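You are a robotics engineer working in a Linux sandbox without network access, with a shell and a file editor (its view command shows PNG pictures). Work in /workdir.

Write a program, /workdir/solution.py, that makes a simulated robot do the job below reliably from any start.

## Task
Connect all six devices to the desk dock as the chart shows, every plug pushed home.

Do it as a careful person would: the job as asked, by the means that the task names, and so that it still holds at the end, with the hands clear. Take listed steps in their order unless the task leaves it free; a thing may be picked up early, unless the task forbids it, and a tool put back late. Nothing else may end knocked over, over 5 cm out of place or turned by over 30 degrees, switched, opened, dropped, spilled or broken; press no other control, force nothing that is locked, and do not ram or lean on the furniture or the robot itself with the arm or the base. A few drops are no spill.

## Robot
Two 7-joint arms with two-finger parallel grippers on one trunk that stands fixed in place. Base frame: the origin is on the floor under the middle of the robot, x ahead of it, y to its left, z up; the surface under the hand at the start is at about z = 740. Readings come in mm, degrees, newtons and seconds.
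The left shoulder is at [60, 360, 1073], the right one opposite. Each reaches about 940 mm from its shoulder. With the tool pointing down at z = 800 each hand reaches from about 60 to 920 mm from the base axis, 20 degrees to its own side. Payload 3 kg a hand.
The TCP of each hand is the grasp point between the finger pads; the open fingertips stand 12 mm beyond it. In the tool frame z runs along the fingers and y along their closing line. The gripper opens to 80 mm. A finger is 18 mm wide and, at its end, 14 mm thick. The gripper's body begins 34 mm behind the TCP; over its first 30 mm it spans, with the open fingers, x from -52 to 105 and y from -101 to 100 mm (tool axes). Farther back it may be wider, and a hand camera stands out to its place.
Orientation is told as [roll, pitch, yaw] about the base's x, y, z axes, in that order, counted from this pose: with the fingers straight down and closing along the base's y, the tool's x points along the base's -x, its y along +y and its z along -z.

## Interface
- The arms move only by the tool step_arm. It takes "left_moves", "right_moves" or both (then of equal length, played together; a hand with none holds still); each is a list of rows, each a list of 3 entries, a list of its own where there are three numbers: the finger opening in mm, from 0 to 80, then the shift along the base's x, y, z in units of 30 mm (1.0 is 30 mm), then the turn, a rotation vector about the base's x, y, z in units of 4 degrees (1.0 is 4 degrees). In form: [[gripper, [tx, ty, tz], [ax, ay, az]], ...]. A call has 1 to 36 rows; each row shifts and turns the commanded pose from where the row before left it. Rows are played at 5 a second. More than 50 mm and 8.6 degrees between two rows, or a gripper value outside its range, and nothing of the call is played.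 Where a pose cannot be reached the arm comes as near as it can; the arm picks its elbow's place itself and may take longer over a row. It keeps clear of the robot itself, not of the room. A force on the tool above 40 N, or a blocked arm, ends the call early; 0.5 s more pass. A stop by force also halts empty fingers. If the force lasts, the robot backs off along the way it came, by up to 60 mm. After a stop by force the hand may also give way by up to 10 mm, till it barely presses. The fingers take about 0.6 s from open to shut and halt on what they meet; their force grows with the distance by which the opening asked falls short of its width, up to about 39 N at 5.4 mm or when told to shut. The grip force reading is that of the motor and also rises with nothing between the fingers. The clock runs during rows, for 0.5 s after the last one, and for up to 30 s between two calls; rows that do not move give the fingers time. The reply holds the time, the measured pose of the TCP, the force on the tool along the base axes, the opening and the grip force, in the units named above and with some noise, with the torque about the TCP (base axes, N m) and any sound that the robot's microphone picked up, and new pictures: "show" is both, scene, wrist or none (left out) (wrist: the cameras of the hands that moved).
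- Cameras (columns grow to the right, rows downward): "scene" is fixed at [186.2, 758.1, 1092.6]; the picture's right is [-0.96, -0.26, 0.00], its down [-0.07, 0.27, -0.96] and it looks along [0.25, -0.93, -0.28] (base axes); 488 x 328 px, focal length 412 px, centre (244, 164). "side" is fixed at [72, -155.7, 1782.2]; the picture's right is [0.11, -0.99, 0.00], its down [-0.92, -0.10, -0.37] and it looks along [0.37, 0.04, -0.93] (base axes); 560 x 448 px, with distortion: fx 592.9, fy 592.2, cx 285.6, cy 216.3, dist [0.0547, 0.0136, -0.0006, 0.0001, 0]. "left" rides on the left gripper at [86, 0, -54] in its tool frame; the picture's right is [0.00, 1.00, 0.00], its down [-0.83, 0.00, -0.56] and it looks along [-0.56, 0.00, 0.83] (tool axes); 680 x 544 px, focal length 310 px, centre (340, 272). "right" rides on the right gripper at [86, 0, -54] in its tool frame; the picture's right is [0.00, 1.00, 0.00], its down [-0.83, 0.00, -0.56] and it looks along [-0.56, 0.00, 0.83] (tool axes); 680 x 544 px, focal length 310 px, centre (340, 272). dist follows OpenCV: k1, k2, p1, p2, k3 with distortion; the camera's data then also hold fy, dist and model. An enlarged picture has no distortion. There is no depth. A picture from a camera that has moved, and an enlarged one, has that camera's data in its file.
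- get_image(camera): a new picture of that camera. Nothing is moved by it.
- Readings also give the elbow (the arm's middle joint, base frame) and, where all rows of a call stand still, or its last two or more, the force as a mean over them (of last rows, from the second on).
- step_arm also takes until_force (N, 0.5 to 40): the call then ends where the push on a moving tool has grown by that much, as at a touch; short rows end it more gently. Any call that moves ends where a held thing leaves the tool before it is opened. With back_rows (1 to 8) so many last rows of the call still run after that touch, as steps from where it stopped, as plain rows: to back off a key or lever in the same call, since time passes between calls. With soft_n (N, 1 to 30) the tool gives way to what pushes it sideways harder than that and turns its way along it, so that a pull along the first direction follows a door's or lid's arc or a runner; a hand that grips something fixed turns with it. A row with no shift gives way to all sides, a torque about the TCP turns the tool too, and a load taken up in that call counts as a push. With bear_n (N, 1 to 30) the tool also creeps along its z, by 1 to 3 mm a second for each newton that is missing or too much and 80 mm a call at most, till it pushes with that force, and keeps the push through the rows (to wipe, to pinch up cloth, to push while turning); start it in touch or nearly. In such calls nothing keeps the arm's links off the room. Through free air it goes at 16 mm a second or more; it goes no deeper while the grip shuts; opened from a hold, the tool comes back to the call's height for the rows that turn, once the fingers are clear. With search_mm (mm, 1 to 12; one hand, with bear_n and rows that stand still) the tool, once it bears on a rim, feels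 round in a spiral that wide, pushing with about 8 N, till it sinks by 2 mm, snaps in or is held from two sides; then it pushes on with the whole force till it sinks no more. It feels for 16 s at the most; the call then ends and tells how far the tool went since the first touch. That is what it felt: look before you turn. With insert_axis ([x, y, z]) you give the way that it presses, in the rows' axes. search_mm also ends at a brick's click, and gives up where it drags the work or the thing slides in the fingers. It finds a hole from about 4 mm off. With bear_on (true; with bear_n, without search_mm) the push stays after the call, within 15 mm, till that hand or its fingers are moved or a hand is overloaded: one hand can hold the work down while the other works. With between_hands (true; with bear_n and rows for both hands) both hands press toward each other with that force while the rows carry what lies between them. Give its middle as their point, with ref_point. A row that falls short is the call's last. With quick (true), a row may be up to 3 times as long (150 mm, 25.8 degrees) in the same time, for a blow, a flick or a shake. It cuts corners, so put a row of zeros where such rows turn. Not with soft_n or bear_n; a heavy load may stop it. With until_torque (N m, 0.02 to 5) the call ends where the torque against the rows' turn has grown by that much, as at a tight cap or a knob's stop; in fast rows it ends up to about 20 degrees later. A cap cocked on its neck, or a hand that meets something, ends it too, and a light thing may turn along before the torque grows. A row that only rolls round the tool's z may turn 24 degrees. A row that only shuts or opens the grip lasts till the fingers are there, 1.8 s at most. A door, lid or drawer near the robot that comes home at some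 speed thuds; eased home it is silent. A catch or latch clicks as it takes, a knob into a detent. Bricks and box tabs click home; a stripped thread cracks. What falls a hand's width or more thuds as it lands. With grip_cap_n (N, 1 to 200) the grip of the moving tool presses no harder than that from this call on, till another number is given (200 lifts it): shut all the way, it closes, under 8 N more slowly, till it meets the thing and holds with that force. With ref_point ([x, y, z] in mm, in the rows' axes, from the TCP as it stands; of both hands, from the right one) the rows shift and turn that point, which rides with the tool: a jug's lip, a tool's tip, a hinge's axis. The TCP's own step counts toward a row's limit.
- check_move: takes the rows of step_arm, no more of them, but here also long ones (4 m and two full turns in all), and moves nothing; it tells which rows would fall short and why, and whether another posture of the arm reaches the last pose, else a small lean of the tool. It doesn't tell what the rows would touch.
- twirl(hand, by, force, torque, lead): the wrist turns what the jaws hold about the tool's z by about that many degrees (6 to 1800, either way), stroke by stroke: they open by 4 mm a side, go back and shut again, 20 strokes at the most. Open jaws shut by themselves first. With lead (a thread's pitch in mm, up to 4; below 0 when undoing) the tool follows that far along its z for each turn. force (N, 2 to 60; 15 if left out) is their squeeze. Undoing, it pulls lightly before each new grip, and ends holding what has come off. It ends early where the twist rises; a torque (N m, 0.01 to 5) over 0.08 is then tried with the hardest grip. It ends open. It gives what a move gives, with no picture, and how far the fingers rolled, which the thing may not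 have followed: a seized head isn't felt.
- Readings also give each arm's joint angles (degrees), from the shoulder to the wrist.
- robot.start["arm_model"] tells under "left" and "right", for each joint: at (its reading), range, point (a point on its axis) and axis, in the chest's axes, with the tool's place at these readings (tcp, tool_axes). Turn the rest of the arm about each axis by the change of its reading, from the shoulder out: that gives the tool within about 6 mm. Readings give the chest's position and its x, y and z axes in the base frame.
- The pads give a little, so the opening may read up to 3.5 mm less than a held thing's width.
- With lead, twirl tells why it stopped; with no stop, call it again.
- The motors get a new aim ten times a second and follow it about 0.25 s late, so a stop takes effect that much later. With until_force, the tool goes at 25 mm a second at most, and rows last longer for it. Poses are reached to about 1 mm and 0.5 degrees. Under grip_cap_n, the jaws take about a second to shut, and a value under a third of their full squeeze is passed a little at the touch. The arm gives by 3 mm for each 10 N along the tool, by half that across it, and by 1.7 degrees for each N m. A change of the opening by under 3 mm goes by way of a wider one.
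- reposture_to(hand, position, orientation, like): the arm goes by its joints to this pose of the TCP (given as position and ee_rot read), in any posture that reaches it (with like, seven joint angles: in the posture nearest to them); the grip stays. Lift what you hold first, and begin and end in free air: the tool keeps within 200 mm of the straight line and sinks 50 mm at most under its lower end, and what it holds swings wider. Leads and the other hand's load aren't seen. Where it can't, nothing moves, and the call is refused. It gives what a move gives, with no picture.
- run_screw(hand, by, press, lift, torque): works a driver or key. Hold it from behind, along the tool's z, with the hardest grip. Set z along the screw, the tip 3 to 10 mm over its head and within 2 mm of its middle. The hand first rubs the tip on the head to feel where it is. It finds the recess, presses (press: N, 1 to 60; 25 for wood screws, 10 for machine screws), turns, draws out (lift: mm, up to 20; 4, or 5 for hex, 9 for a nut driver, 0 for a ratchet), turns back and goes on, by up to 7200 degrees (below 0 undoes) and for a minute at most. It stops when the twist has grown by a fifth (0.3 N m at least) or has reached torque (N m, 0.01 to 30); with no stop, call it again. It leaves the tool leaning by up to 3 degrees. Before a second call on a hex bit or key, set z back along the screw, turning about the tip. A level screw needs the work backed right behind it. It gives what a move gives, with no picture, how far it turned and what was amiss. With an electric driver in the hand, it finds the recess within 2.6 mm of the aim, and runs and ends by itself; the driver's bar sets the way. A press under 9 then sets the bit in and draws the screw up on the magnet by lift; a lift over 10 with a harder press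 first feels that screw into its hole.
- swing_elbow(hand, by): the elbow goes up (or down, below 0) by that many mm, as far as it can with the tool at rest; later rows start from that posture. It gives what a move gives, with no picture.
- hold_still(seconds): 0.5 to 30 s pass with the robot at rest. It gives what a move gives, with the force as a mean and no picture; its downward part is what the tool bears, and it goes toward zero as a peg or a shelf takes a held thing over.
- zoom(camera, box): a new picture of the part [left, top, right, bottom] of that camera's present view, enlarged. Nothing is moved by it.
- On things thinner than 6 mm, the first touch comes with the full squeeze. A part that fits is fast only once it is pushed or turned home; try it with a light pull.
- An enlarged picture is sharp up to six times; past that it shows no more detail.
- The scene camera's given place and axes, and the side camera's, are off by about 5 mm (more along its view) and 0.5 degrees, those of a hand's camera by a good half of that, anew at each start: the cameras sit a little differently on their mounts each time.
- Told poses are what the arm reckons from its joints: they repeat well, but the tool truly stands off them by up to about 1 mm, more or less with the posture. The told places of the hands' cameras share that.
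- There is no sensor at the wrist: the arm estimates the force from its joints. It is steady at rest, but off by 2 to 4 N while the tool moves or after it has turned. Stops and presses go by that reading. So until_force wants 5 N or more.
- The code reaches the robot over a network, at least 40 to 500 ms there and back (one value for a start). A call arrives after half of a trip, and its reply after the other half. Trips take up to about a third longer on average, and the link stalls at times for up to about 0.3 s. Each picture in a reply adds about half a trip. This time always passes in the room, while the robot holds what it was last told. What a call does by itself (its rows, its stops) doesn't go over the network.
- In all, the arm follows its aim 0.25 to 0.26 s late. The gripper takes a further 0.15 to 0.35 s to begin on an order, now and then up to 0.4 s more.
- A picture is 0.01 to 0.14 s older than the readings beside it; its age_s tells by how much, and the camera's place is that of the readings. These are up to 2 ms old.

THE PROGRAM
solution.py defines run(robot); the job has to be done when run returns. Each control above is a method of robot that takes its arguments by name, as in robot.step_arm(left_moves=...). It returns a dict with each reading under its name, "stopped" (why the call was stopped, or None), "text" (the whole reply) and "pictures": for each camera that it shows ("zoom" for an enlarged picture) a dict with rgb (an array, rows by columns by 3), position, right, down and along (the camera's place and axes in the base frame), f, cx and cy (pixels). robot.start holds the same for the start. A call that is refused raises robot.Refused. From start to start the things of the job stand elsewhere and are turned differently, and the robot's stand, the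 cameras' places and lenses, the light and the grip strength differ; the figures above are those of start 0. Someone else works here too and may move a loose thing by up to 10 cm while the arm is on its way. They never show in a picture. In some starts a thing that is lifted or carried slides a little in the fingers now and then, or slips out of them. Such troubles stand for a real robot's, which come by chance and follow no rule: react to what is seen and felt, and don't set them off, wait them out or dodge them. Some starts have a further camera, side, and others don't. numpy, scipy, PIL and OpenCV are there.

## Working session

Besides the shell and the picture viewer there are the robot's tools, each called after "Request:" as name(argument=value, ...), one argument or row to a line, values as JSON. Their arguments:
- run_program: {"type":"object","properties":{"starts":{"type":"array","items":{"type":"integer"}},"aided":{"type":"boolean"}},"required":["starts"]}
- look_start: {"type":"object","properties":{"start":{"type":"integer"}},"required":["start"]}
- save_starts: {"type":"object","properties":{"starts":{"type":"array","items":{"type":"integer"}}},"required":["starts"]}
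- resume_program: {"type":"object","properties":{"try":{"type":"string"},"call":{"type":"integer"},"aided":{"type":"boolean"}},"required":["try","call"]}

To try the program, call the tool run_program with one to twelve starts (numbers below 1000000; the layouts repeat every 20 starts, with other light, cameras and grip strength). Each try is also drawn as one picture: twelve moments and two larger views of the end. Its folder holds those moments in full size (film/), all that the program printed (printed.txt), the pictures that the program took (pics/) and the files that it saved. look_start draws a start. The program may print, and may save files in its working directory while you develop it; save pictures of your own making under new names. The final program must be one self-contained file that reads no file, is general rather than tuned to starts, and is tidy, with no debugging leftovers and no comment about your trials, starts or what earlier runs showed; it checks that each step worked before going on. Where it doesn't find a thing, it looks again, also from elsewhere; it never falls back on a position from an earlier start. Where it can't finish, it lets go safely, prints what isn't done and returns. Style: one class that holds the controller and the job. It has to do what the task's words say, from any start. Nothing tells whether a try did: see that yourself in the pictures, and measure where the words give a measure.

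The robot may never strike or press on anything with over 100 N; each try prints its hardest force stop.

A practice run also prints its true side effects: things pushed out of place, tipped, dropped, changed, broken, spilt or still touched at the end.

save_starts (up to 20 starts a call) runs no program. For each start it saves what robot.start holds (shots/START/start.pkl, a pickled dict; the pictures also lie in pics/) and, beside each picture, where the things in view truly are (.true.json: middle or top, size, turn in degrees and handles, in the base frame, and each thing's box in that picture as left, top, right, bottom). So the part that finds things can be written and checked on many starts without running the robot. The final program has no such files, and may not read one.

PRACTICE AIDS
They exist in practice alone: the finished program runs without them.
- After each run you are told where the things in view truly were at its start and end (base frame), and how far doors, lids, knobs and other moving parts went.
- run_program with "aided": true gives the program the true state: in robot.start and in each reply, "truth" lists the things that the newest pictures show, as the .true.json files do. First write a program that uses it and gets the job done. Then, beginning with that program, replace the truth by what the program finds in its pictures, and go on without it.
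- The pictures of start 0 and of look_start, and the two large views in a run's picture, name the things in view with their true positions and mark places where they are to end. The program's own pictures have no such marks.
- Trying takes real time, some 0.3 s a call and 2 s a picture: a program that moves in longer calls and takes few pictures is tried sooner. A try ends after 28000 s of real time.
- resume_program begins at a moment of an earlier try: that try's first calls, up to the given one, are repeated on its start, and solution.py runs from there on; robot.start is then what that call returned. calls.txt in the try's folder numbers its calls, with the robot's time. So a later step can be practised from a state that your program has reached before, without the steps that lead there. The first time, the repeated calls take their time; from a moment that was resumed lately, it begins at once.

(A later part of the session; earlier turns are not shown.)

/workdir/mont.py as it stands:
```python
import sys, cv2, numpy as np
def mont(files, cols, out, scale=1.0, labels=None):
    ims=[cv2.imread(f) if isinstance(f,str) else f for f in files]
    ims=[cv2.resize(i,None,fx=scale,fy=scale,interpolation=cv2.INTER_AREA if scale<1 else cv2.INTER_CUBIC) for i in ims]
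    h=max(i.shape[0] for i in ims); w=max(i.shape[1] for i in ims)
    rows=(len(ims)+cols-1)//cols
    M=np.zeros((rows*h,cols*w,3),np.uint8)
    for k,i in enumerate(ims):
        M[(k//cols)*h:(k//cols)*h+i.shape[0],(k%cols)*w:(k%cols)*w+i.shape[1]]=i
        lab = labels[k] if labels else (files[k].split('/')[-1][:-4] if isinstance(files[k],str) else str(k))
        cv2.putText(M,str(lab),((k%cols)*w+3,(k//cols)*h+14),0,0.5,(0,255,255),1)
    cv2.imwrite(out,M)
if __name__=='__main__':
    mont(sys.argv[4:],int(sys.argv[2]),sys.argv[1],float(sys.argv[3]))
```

View /workdir/v/side_a.png

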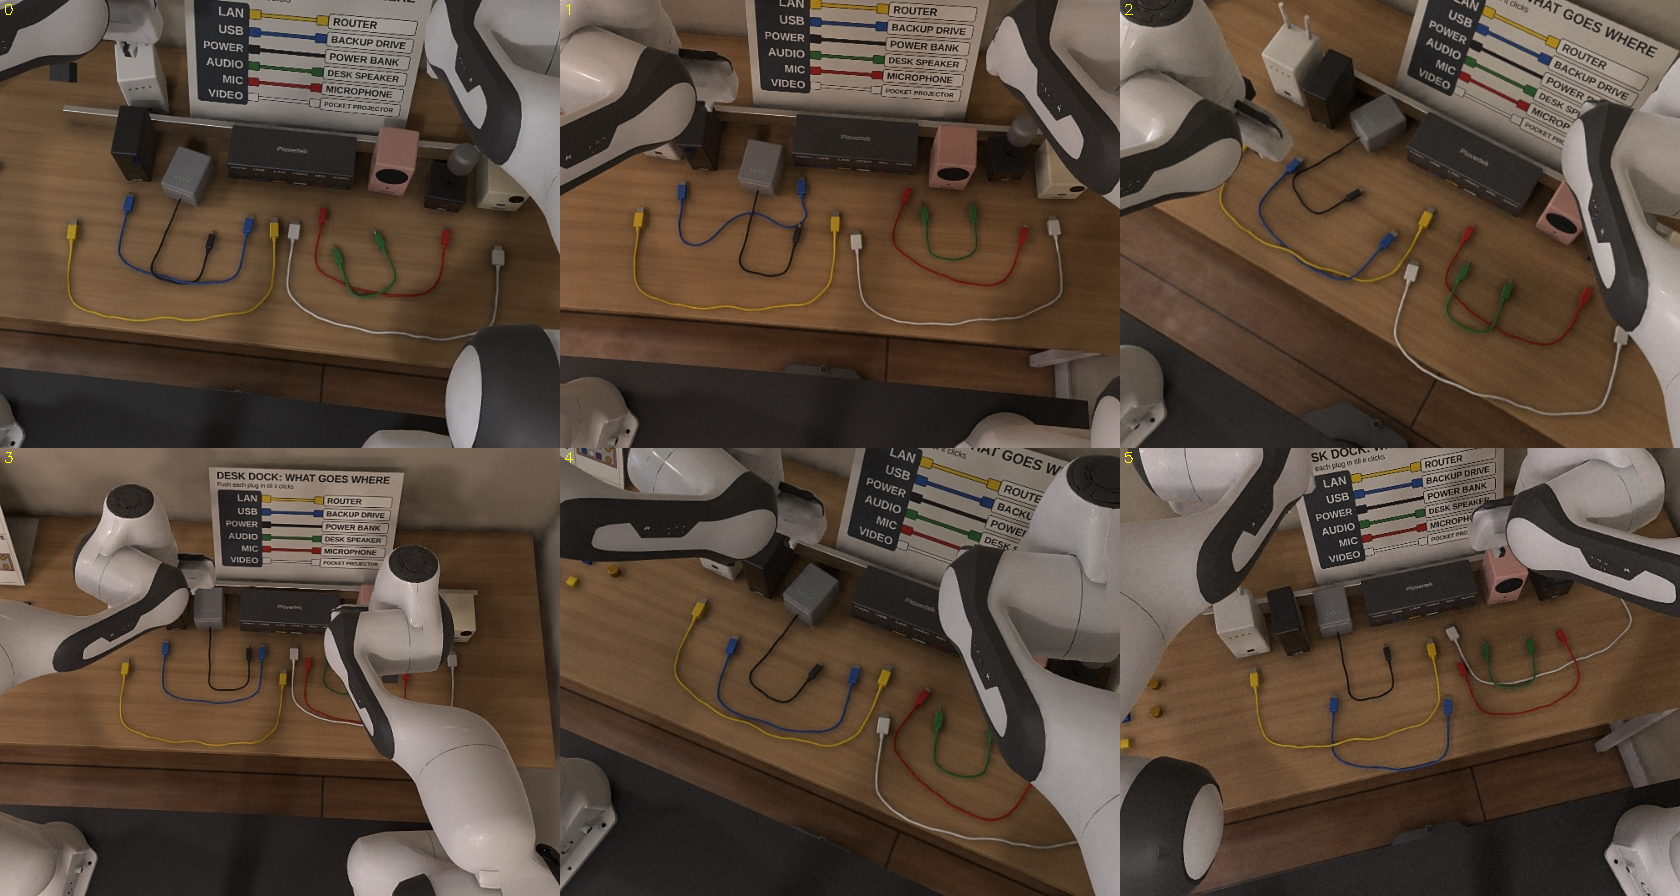

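View /workdir/v/side_b.png

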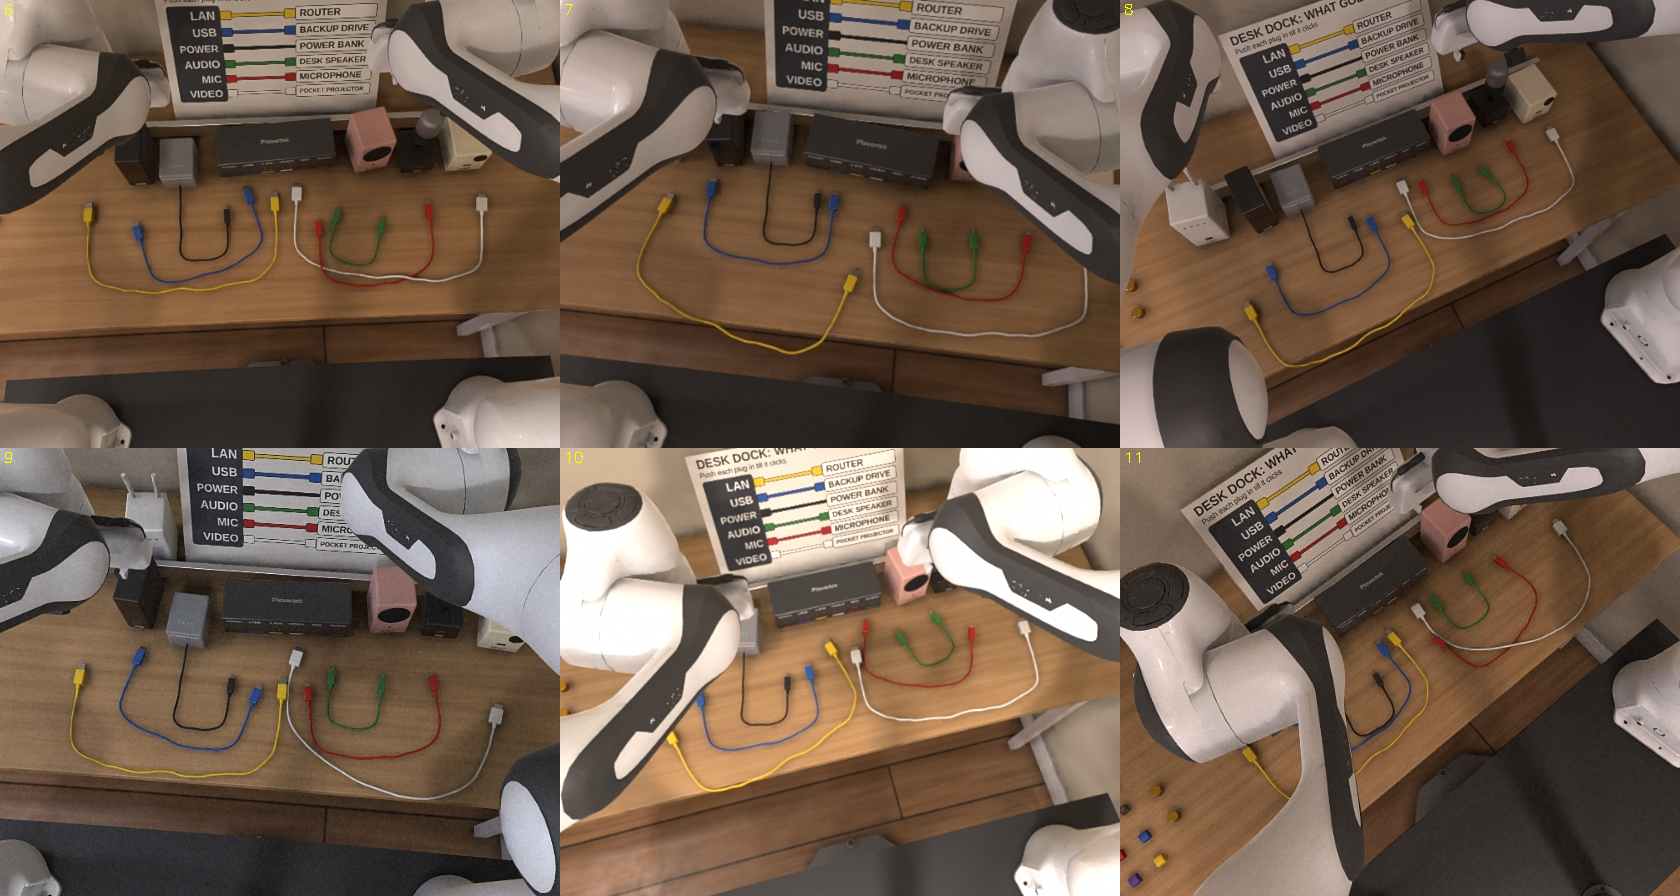

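View /workdir/v/side_c.png

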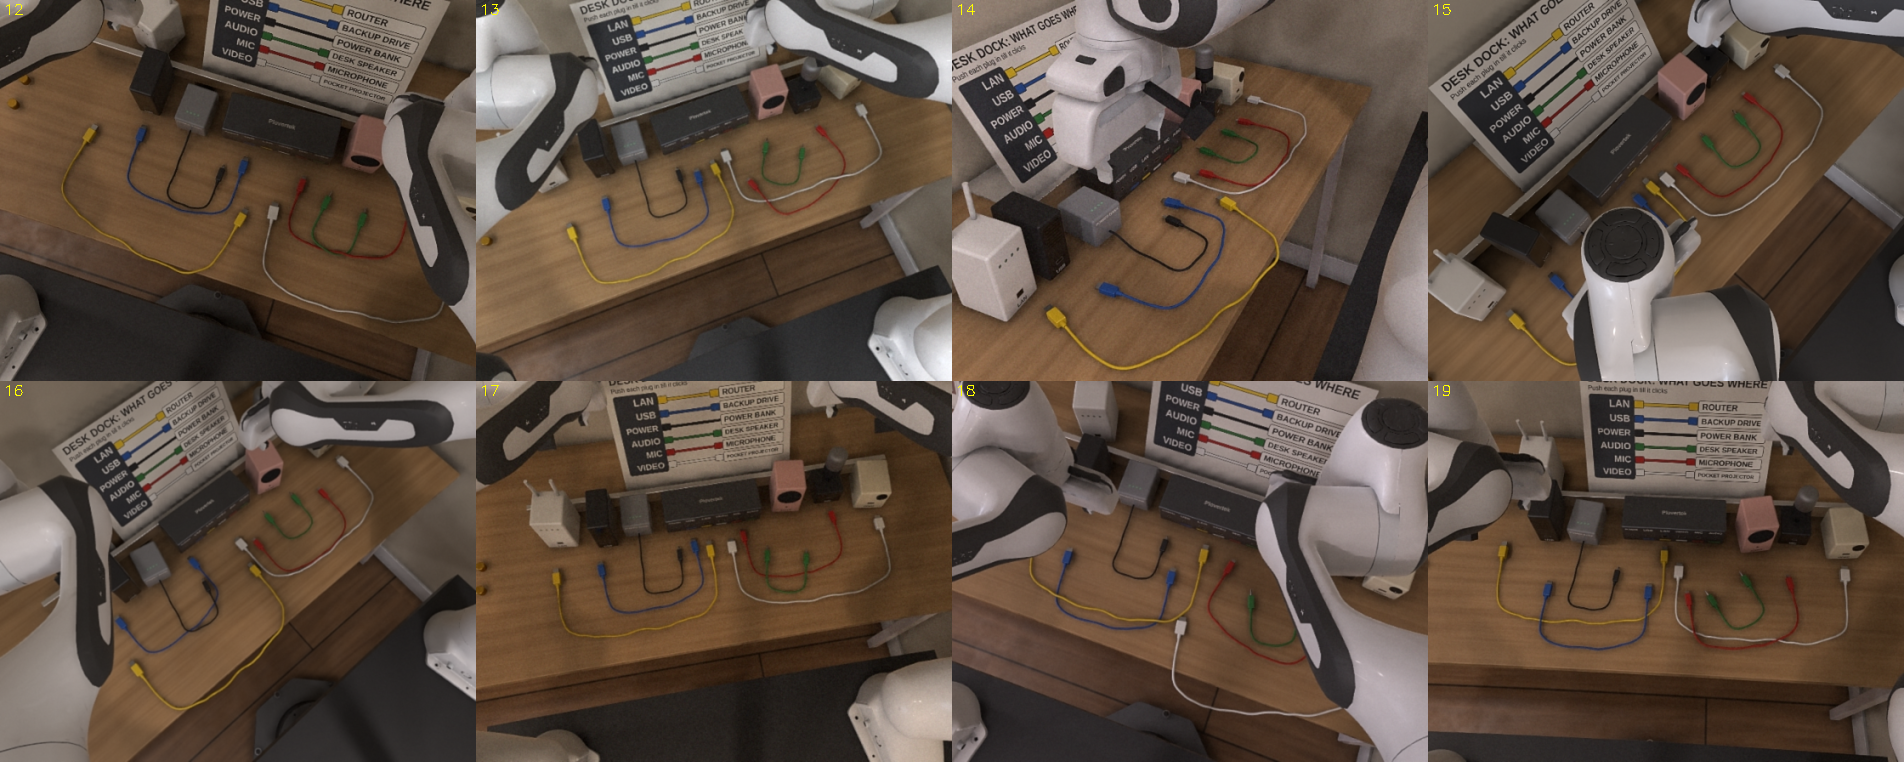

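```bash
cd /workdir; python3 - <<'EOF'
import json
for s in range(20):
    T=json.load(open(f'shots/{s}/pics/000_side.true.json'))['things']
    print(s,' | '.join(f"{t['name'][:3]} {t['centre'][0]:.0f},{t['centre'][1]:.0f},{t['centre'][2]:.0f} y{t['yaw']+90:.0f} t{t['tilt']}" for t in T if 'plug' in t['name']))
    names={(t['name'],tuple(t.get('size',()))) for t in T}
print(names)
EOF
```

```text
0 yel 458,-92,747 y7 t90 | yel 413,276,747 y7 t90 | blu 461,-43,745 y-3 t90 | blu 480,187,745 y-2 t90 | bla 422,22,745 y-6 t90 | gre 421,-212,746 y22 t87 | gre 461,-286,745 y29 t90 | red 496,-178,745 y-3 t90 | red 478,-408,745 y-5 t90 | whi 459,-129,745 y-1 t90
1 yel 443,-34,747 y4 t90 | yel 421,336,747 y3 t90 | blu 511,38,745 y7 t90 | blu 483,267,745 y7 t90 | bla 415,36,746 y-8 t90 | gre 477,-202,745 y8 t90 | gre 490,-294,745 y8 t90 | red 513,-166,745 y-16 t90 | red 449,-388,745 y-16 t90 | whi 410,-77,745 y9 t90
2 yel 571,66,747 y3 t90 | yel 545,436,747 y4 t90 | blu 499,107,745 y-10 t90 | blu 538,335,745 y-12 t90 | bla 545,205,745 y-28 t90 | gre 519,-41,746 y1 t88 | gre 528,-122,746 y8 t88 | red 584,-13,745 y0 t90 | red 586,-244,745 y1 t90 | whi 470,39,745 y13 t90
3 yel 474,-105,747 y-2 t90 | yel 485,265,747 y-2 t90 | blu 538,-53,745 y0 t90 | blu 538,178,745 y0 t90 | bla 533,-21,745 y4 t90 | gre 546,-213,745 y-12 t90 | gre 527,-303,745 y-12 t90 | red 515,-163,745 y-4 t90 | red 498,-393,745 y-4 t90 | whi 538,-129,745 y0 t90
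4 yel 466,-48,747 y1 t90 | yel 458,323,747 y1 t90 | blu 448,5,745 y8 t90 | blu 414,234,745 y7 t90 | bla 429,73,745 y-14 t90 | gre 431,-164,745 y12 t90 | gre 449,-254,745 y12 t90 | red 456,-122,745 y-14 t90 | red 402,-347,745 y-14 t90 | whi 381,-79,745 y14 t90
5 yel 527,-58,747 y-3 t90 | yel 543,313,747 y-3 t90 | blu 397,-60,745 y-14 t90 | blu 452,164,745 y-14 t90 | bla 538,35,745 y0 t90 | gre 502,-169,746 y-6 t89 | gre 491,-264,746 y-9 t89 | red 468,-109,745 y7 t90 | red 493,-334,746 y8 t87 | whi 551,-110,745 y9 t90
6 yel 480,0,747 y1 t90 | yel 472,371,747 y1 t90 | blu 498,52,745 y17 t90 | blu 429,273,745 y17 t90 | bla 457,97,745 y1 t90 | gre 449,-123,745 y-16 t90 | gre 424,-212,745 y-16 t90 | red 422,-85,746 y0 t89 | red 449,-309,745 y1 t90 | whi 499,-46,745 y-5 t90
7 yel 341,-2,747 y-16 t90 | yel 446,354,747 y-16 t90 | blu 488,47,745 y0 t90 | blu 488,278,745 y0 t90 | bla 488,79,745 y3 t90 | gre 438,-122,745 y5 t90 | gre 446,-214,745 y5 t90 | red 480,-79,745 y-7 t90 | red 452,-309,745 y-7 t90 | whi 425,-37,745 y5 t90
8 yel 420,-6,747 y7 t90 | yel 374,362,747 y7 t90 | blu 447,67,745 y3 t90 | blu 436,297,745 y3 t90 | bla 467,104,745 y-2 t90 | gre 457,-144,745 y-1 t90 | gre 456,-214,745 y17 t90 | red 479,-72,745 y0 t90 | red 486,-301,745 y-3 t90 | whi 498,-31,745 y-4 t90
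9 yel 422,-60,747 y0 t90 | yel 422,311,747 y0 t90 | blu 408,-12,745 y-15 t90 | blu 467,212,745 y-15 t90 | bla 426,35,745 y-2 t90 | gre 458,-149,745 y-5 t90 | gre 450,-240,745 y-5 t90 | red 419,-107,745 y10 t90 | red 458,-334,745 y10 t90 | whi 489,-80,745 y-13 t90
10 yel 581,-44,747 y18 t90 | yel 469,309,747 y18 t90 | blu 537,12,745 y1 t90 | blu 534,243,745 y1 t90 | bla 526,62,745 y-12 t90 | gre 572,-199,745 y18 t90 | gre 600,-286,745 y18 t90 | red 612,-130,745 y-18 t90 | red 542,-350,745 y-18 t90 | whi 549,-93,745 y-3 t90
11 yel 480,-35,747 y1 t90 | yel 474,336,747 y1 t90 | blu 476,-3,745 y-1 t90 | blu 475,228,745 y1 t90 | bla 431,46,745 y-9 t90 | gre 490,-157,745 y-4 t90 | gre 484,-249,745 y-4 t90 | red 413,-103,745 y14 t90 | red 467,-328,745 y14 t90 | whi 496,-115,745 y-8 t90
12 yel 381,-33,747 y-12 t90 | yel 455,331,747 y-12 t90 | blu 488,-3,745 y0 t90 | blu 488,228,745 y0 t90 | bla 458,38,745 y-2 t90 | gre 471,-192,745 y-9 t90 | gre 460,-273,745 y-3 t90 | red 487,-132,745 y-3 t90 | red 508,-360,745 y0 t90 | whi 414,-93,745 y5 t90
13 yel 557,-95,747 y6 t90 | yel 519,274,747 y6 t90 | blu 551,-48,745 y-2 t90 | blu 560,182,745 y-2 t90 | bla 571,-6,745 y-2 t90 | gre 569,-234,745 y-30 t90 | gre 524,-314,745 y-30 t90 | red 485,-167,746 y19 t87 | red 562,-384,745 y19 t90 | whi 579,-132,745 y0 t90
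14 yel 417,53,747 y-16 t90 | yel 522,408,747 y-17 t90 | blu 508,99,745 y5 t90 | blu 486,329,745 y5 t90 | bla 481,143,745 y-5 t90 | gre 537,-87,745 y-5 t90 | gre 528,-179,745 y-5 t90 | red 495,-14,745 y3 t90 | red 514,-241,745 y7 t90 | whi 533,21,745 y1 t90
15 yel 590,-141,747 y0 t90 | yel 590,230,747 y0 t90 | blu 588,-103,745 y0 t90 | blu 588,128,745 y0 t90 | bla 563,-68,745 y4 t90 | gre 579,-301,745 y-10 t90 | gre 563,-391,745 y-10 t90 | red 570,-213,745 y2 t90 | red 579,-444,745 y2 t90 | whi 579,-175,745 y-1 t90
16 yel 499,-108,747 y1 t90 | yel 492,263,747 y1 t90 | blu 614,-2,745 y3 t90 | blu 606,229,745 y2 t90 | bla 546,13,746 y-12 t88 | gre 588,-233,745 y-2 t90 | gre 584,-325,745 y-2 t90 | red 546,-162,745 y0 t90 | red 545,-393,745 y0 t90 | whi 576,-128,745 y1 t90
17 yel 482,-33,747 y2 t90 | yel 470,338,747 y2 t90 | blu 498,3,745 y6 t90 | blu 474,233,745 y6 t90 | bla 483,42,745 y-1 t90 | gre 448,-169,746 y-13 t87 | gre 425,-260,746 y-14 t88 | red 505,-121,745 y4 t90 | red 523,-351,745 y4 t90 | whi 483,-87,745 y0 t90
18 yel 547,-5,747 y6 t90 | yel 505,363,747 y12 t90 | blu 476,44,745 y7 t90 | blu 443,270,745 y8 t90 | bla 540,84,745 y3 t90 | gre 486,-132,745 y18 t90 | gre 514,-220,745 y18 t90 | red 539,-65,745 y-12 t90 | red 490,-291,745 y-12 t90 | whi 382,-13,745 y9 t90
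19 yel 565,-41,747 y1 t90 | yel 558,330,747 y1 t90 | blu 473,-11,746 y-1 t87 | blu 467,214,746 y-4 t88 | bla 510,65,745 y-8 t90 | gre 464,-152,745 y34 t90 | gre 516,-228,745 y34 t90 | red 460,-101,746 y12 t89 | red 511,-327,745 y12 t90 | whi 527,-76,745 y-2 t90
{('yellow lead', ()), ('white lead', ()), ('red plug', (12.0, 11.0, 44.0)), ('yellow plug', (16.0, 14.0, 50.0)), ('red lead', ()), ('blue lead', ()), ('green plug', (12.0, 11.0, 51.0)), ('green lead', ()), ('black lead', ()), ('blue plug', (16.0, 11.0, 46.0)), ('black plug', (12.0, 11.0, 46.0)), ('white plug', (20.0, 11.0, 46.0))}
```

```bash
cd /workdir; python3 - <<'EOF'
import pickle,json,cv2
from mont import mont
ims=[];labs=[]
for s in range(20):
    d=pickle.load(open(f'shots/{s}/start.pkl','rb'))
    ims.append(d['pictures']['scene']['rgb'][:,:,::-1].copy()); labs.append(s)
mont(ims,4,'v/scene.png',1.0,labs)
ims=[];labs=[]
for s in range(20):
    d=pickle.load(open(f'shots/{s}/start.pkl','rb'))
    ims.append(d['pictures']['left']['rgb'][:380,:,::-1].copy()); labs.append(s)
mont(ims,4,'v/left.png',0.7,labs)
EOF
```

```text
(no output)
```

View /workdir/v/scene.png

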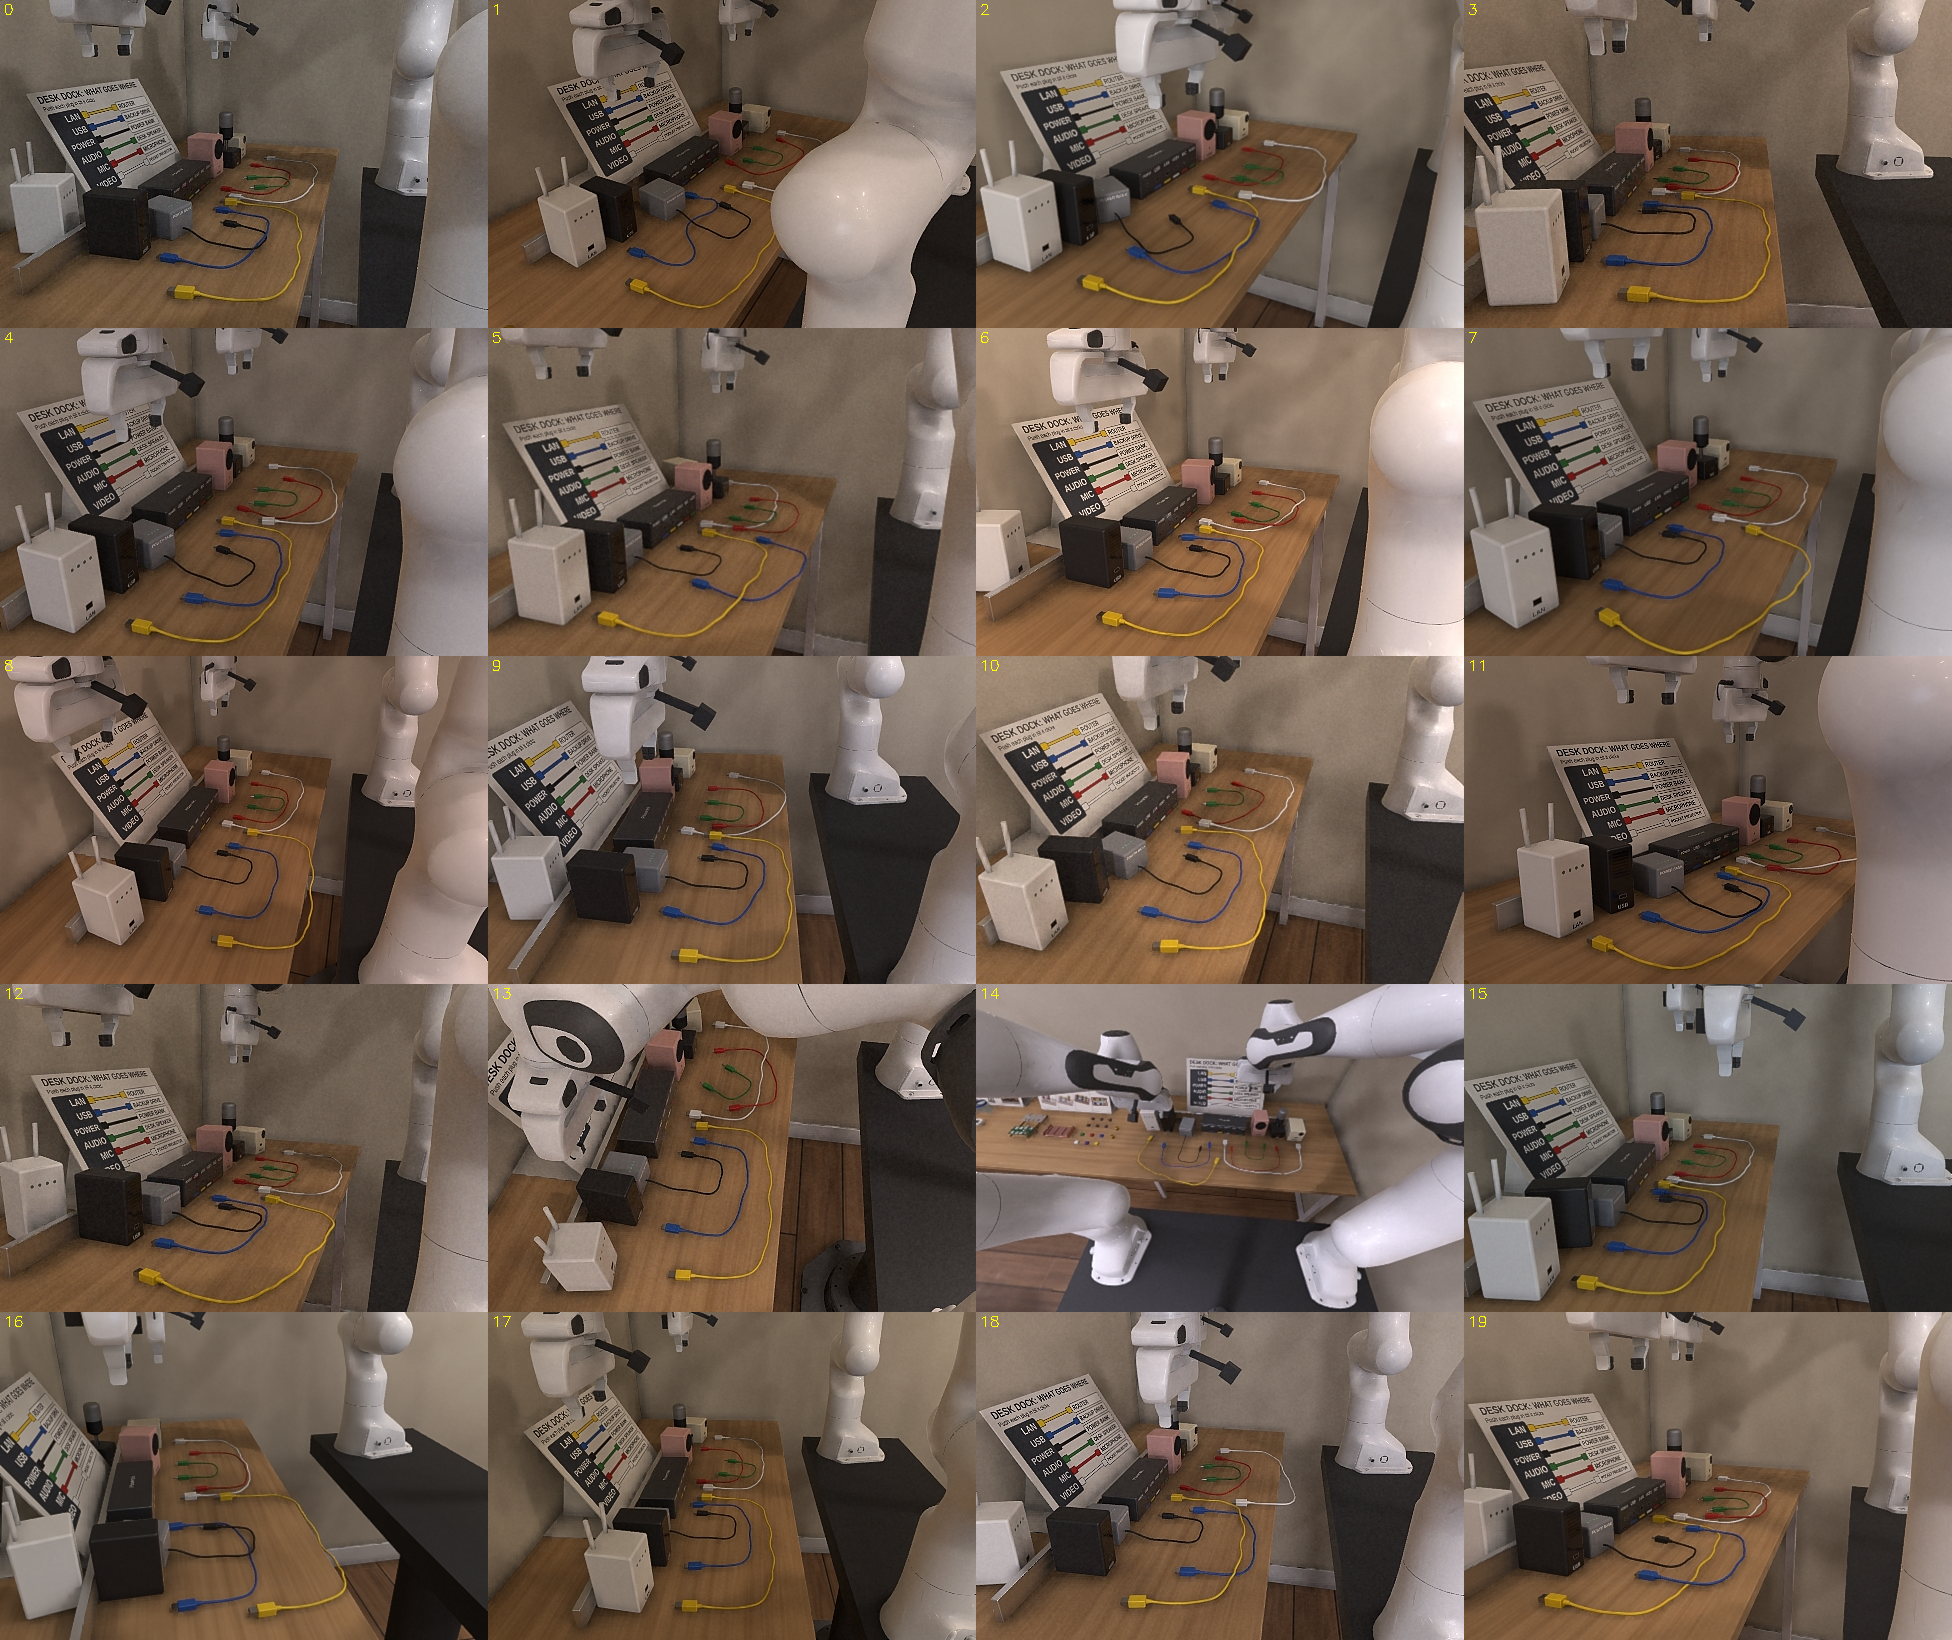

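View /workdir/v/left.png

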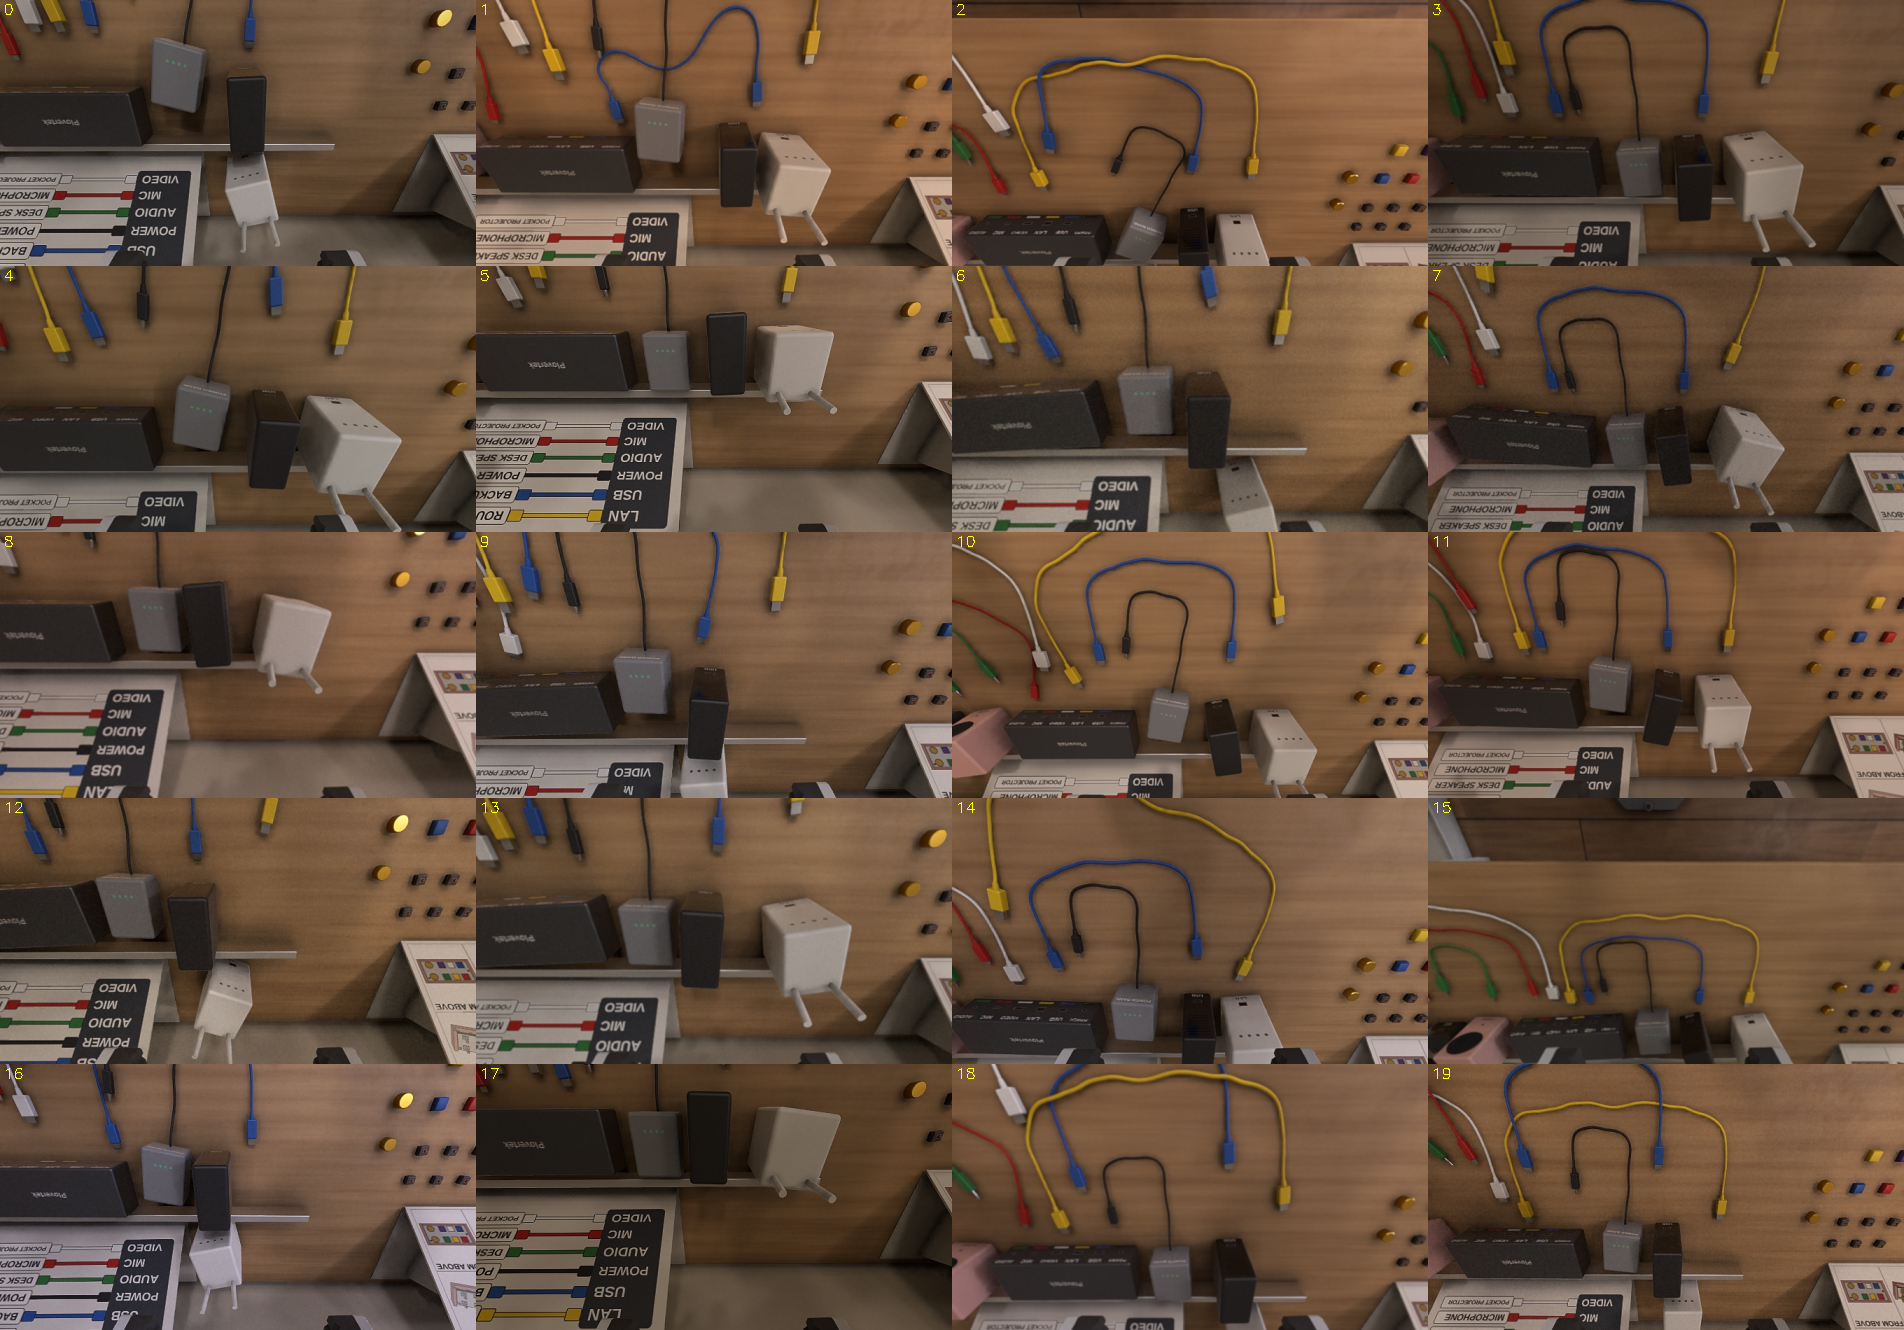

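```bash
cd /workdir; mkdir -p dev; cat > dev/lib.py <<'EOF'
import numpy as np, pickle, cv2
from scipy.spatial.transform import Rotation as Rot
R0 = np.diag([-1., 1., -1.])
def rpy(r, p, y):
    return Rot.from_euler('xyz', [r, p, y], degrees=True).as_matrix() @ R0
class Ctl:
    def __init__(s, robot):
        s.r = robot; s.last = robot.start; s.n = 0
        s.grip = {h: min(80., s.last[h + '_gripper_width']) for h in ('left', 'right')}
        s.log = []
    def pose(s, h):
        return np.array(s.last[h + '_position']), rpy(*s.last[h + '_ee_rot'])
    def rows(s, h, p, R, n, g):
        p0, Ra = s.pose(h)
        dp = (np.array(p) - p0) / n / 30; dr = Rot.from_matrix(R @ Ra.T).as_rotvec(degrees=True) / n / 4
        return [[float(g), dp.tolist(), dr.tolist()] for _ in range(n)]
    def move(s, tg, step=40., rstep=7., still=0, **kw):
        n = 1
        for h, (p, R, g) in tg.items():
            p0, Ra = s.pose(h)
            n = max(n, int(np.ceil(np.linalg.norm(np.array(p) - p0) / step)), int(np.ceil(np.degrees(Rot.from_matrix(R @ Ra.T).magnitude()) / rstep)))
        a = {}
        for h, (p, R, g) in tg.items():
            if g is not None: s.grip[h] = g
            a[h + '_moves'] = s.rows(h, p, R, n, s.grip[h]) + [[float(s.grip[h]), [0, 0, 0], [0, 0, 0]]] * still
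        s.last = s.r.step_arm(**a, **kw)
        for h, (p, R, g) in tg.items():
            p1, R1 = s.pose(h)
            print('move', h, np.round(p, 1), 'got', p1, s.last[h + '_ee_rot'], 'F', s.last[h + '_wrist_force'], 'w', s.last[h + '_gripper_width'], 't', s.last['time'], s.last['stopped'])
        return s.last
    def go(s, h, p, R, g=None, **kw):
        return s.move({h: (p, R, g)}, **kw)
    def shot(s, cam, name, box=None):
        r = s.r.get_image(camera=cam) if box is None else s.r.zoom(camera=cam, box=[int(b) for b in box])
        pic = list(r['pictures'].values())[0]
        d = dict(pic); d['name'] = name; d['cam'] = cam; d['box'] = box
        if cam in ('left', 'right'):
            d['tcp'], d['R'] = s.pose(cam); d['w'] = s.last[cam + '_gripper_width']
        d['truth'] = r.get('truth')
        pickle.dump(d, open(f'x_{name}.pkl', 'wb'))
        if s.n == 0 or (box is not None and s.n < 3): print({k: v for k, v in r.items() if k != 'pictures' and k != 'truth'}, {k: (v if k != 'rgb' else v.shape) for k, v in pic.items()})
        s.n += 1
        return d
EOF
cat > dev/e1.py <<'EOF'
def run(robot):
    c = Ctl(robot)
    D = rpy(0,0,0)
    c.move({'left': ([480, 230, 950], D, 80), 'right': ([480, -250, 950], D, 80)})
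    c.shot('left', 'ovL'); c.shot('right', 'ovR')
    c.shot('left', 'ovLz', [170, 136, 510, 408])
    P = rpy(0, 30, 0)
    c.move({'left': ([400, 230, 900], P, 80), 'right': ([400, -250, 900], P, 80)})
    c.shot('left', 'ov2L'); c.shot('right', 'ov2R')
    for k, (yl, yr) in enumerate([(340, -130), (265, -290), (170, -390), (60, -480)]):
        c.move({'left': ([520, yl, 800], D, 80), 'right': ([520, yr, 800], D, 80)})
        c.shot('left', f'l{k}'); c.shot('right', f'r{k}')
        c.shot('left', f'l{k}z', [227, 250, 453, 430]); c.shot('right', f'r{k}z', [227, 250, 453, 430])
    c.go('left', [520, -30, 800], D)
    c.shot('left', 'l4'); c.shot('left', 'l4z', [170, 230, 510, 502])
    c.shot('scene', 'sc'); c.shot('side', 'sd')
EOF
cat dev/lib.py dev/e1.py > solution.py
```

```text
(no output)
```

Request:
run_program(
  starts=[1],
  aided=true,
)

```text
start 1: the program ran to its end; ended at 16 s after 32 calls; force stops 5, the hardest at 52 N; side effects: dk drive tipped; dk speaker tipped; dk bank is still touched; dk speaker is still touched; picture: runs/002_start1/film.png
truly, at the start (base frame, mm): yellow lead middle [307.0, 144.0, 742.0]; yellow plug middle [443.0, -34.0, 747.0], turned -86.0 degrees; yellow plug middle [421.0, 336.0, 747.0], turned -87.0 degrees; blue lead middle [430.0, 151.0, 742.0]; blue plug middle [511.0, 38.0, 745.0], turned -83.0 degrees; blue plug middle [483.0, 267.0, 745.0], turned -83.0 degrees; black lead middle [388.0, 102.0, 744.0]; black plug middle [415.0, 36.0, 746.0], turned -98.0 degrees; green lead middle [418.0, -257.0, 743.0]; green plug middle [477.0, -202.0, 745.0], turned -82.0 degrees; green plug middle [490.0, -294.0, 745.0], turned -82.0 degrees; red lead middle [392.0, -251.0, 742.0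]; red plug middle [513.0, -166.0, 745.0], turned -106.0 degrees; red plug middle [449.0, -388.0, 745.0], turned -106.0 degrees; white lead middle [318.0, -281.0, 742.0]; white plug middle [410.0, -77.0, 745.0], turned -81.0 degrees
truly, at the end (base frame, mm): yellow lead middle [307.0, 144.0, 742.0]; yellow plug middle [443.0, -34.0, 747.0], turned -86.0 degrees; yellow plug middle [421.0, 336.0, 747.0], turned -87.0 degrees; blue lead middle [430.0, 150.0, 742.0]; blue plug middle [513.0, 26.0, 745.0], turned -92.0 degrees; blue plug middle [483.0, 267.0, 745.0], turned -83.0 degrees; black lead middle [395.0, 80.0, 745.0]; black plug middle [415.0, 35.0, 745.0], turned -97.0 degrees; green lead middle [418.0, -257.0, 743.0]; green plug middle [477.0, -202.0, 745.0], turned -82.0 degrees; green plug middle [490.0, -294.0, 745.0], turned -82.0 degrees; red lead middle [392.0, -251.0, 742.0]; red plug middle [513.0, -166.0, 745.0], turned -106.0 degrees; red plug middle [449.0, -388.0, 745.0], turned -106.0 degrees; white lead middle [318.0, -281.0, 742.0]; white plug middle [410.0, -77.0, 745.0], turned -81.0 degrees
 F [1.6, 0.1, 0.7] w 80.0 t 3.9 None
move right [ 400 -250  900] got [ 400.1 -249.2  899.9] [0.1, 29.8, 0.0] F [1.6, -0.5, 2.0] w 80.0 t 3.9 None
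move left [520 340 800] got [505.3 326.1 814.6] [-0.1, 3.8, -0.4] F [-0.1, 0.3, 0.1] w 80.0 t 6.1 stopped in row 5 (left hand): the force on the tool passed its limit at 40 N (the readings are from after the stop); the commanded pose is now the measured one
move right [ 520 -130  800] got [ 507.3 -144.4  810.3] [-0.7, 4.0, -0.6] F [-0.5, -5.0, 0.5] w 80.0 t 6.1 stopped in row 5 (left hand): the force on the tool passed its limit at 40 N (the readings are from after the stop); the commanded pose is now the measured one
move left [520 265 800] got [511.5 300.1 809.2] [0.1, 1.7, -0.3] F [-0.6, -1.8, 1.3] w 80.0 t 8.2 stopped in row 4 (left hand): the force on the tool passed its limit at 40 N (the readings are from after the stop); the commanded pose is now the measured one
move right [ 520 -290  800] got [ 511.4 -203.7  809. ] [-0.3, 2.3, 0.2] F [0.8, 0.9, -1.0] w 80.0 t 8.2 stopped in row 4 (left hand): the force on the tool passed its limit at 40 N (the readings are from after the stop); the commanded pose is now the measured one
move left [520 170 800] got [515.2 241.6 808.3] [-0.1, -0.5, 1.3] F [-4.8, 2.1, 4.9] w 80.0 t 10.6 stopped in row 4 (right hand): the force on the tool passed its limit at 40 N (the readings are from after the stop); the commanded pose is now the measured one
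move right [ 520 -390  800] got [ 517.5 -290.3  807.9] [-0.1, 0.0, 0.4] F [1.1, -1.0, -2.2] w 80.0 t 10.6 stopped in row 4 (right hand): the force on the tool passed its limit at 40 N (the readings are from after the stop); the commanded pose is now the measured one
move left [520  60 800] got [515.9 189.5 807.3] [0.2, -0.5, 1.5] F [0.0, 4.2, 2.7] w 80.0 t 12.6 stopped in row 3 (right hand): the force on the tool passed its limit at 40 N (the readings are from after the stop); the commanded pose is now the measured one
move right [ 520 -480  800] got [ 521.2 -336.4  814.8] [-1.5, -1.8, 2.4] F [1.9, 2.3, 2.3] w 80.0 t 12.6 stopped in row 3 (right hand): the force on the tool passed its limit at 40 N (the readings are from after the stop); the commanded pose is now the measured one
move left [520 -30 800] got [512.1 158.  807.9] [0.2, 0.0, 1.1] F [-2.4, 4.6, 2.9] w 74.5 t 15.0 stopped in row 3 (left hand): the force on the tool passed its limit at 52 N (the readings are from after the stop); the commanded pose is now the measured one
```

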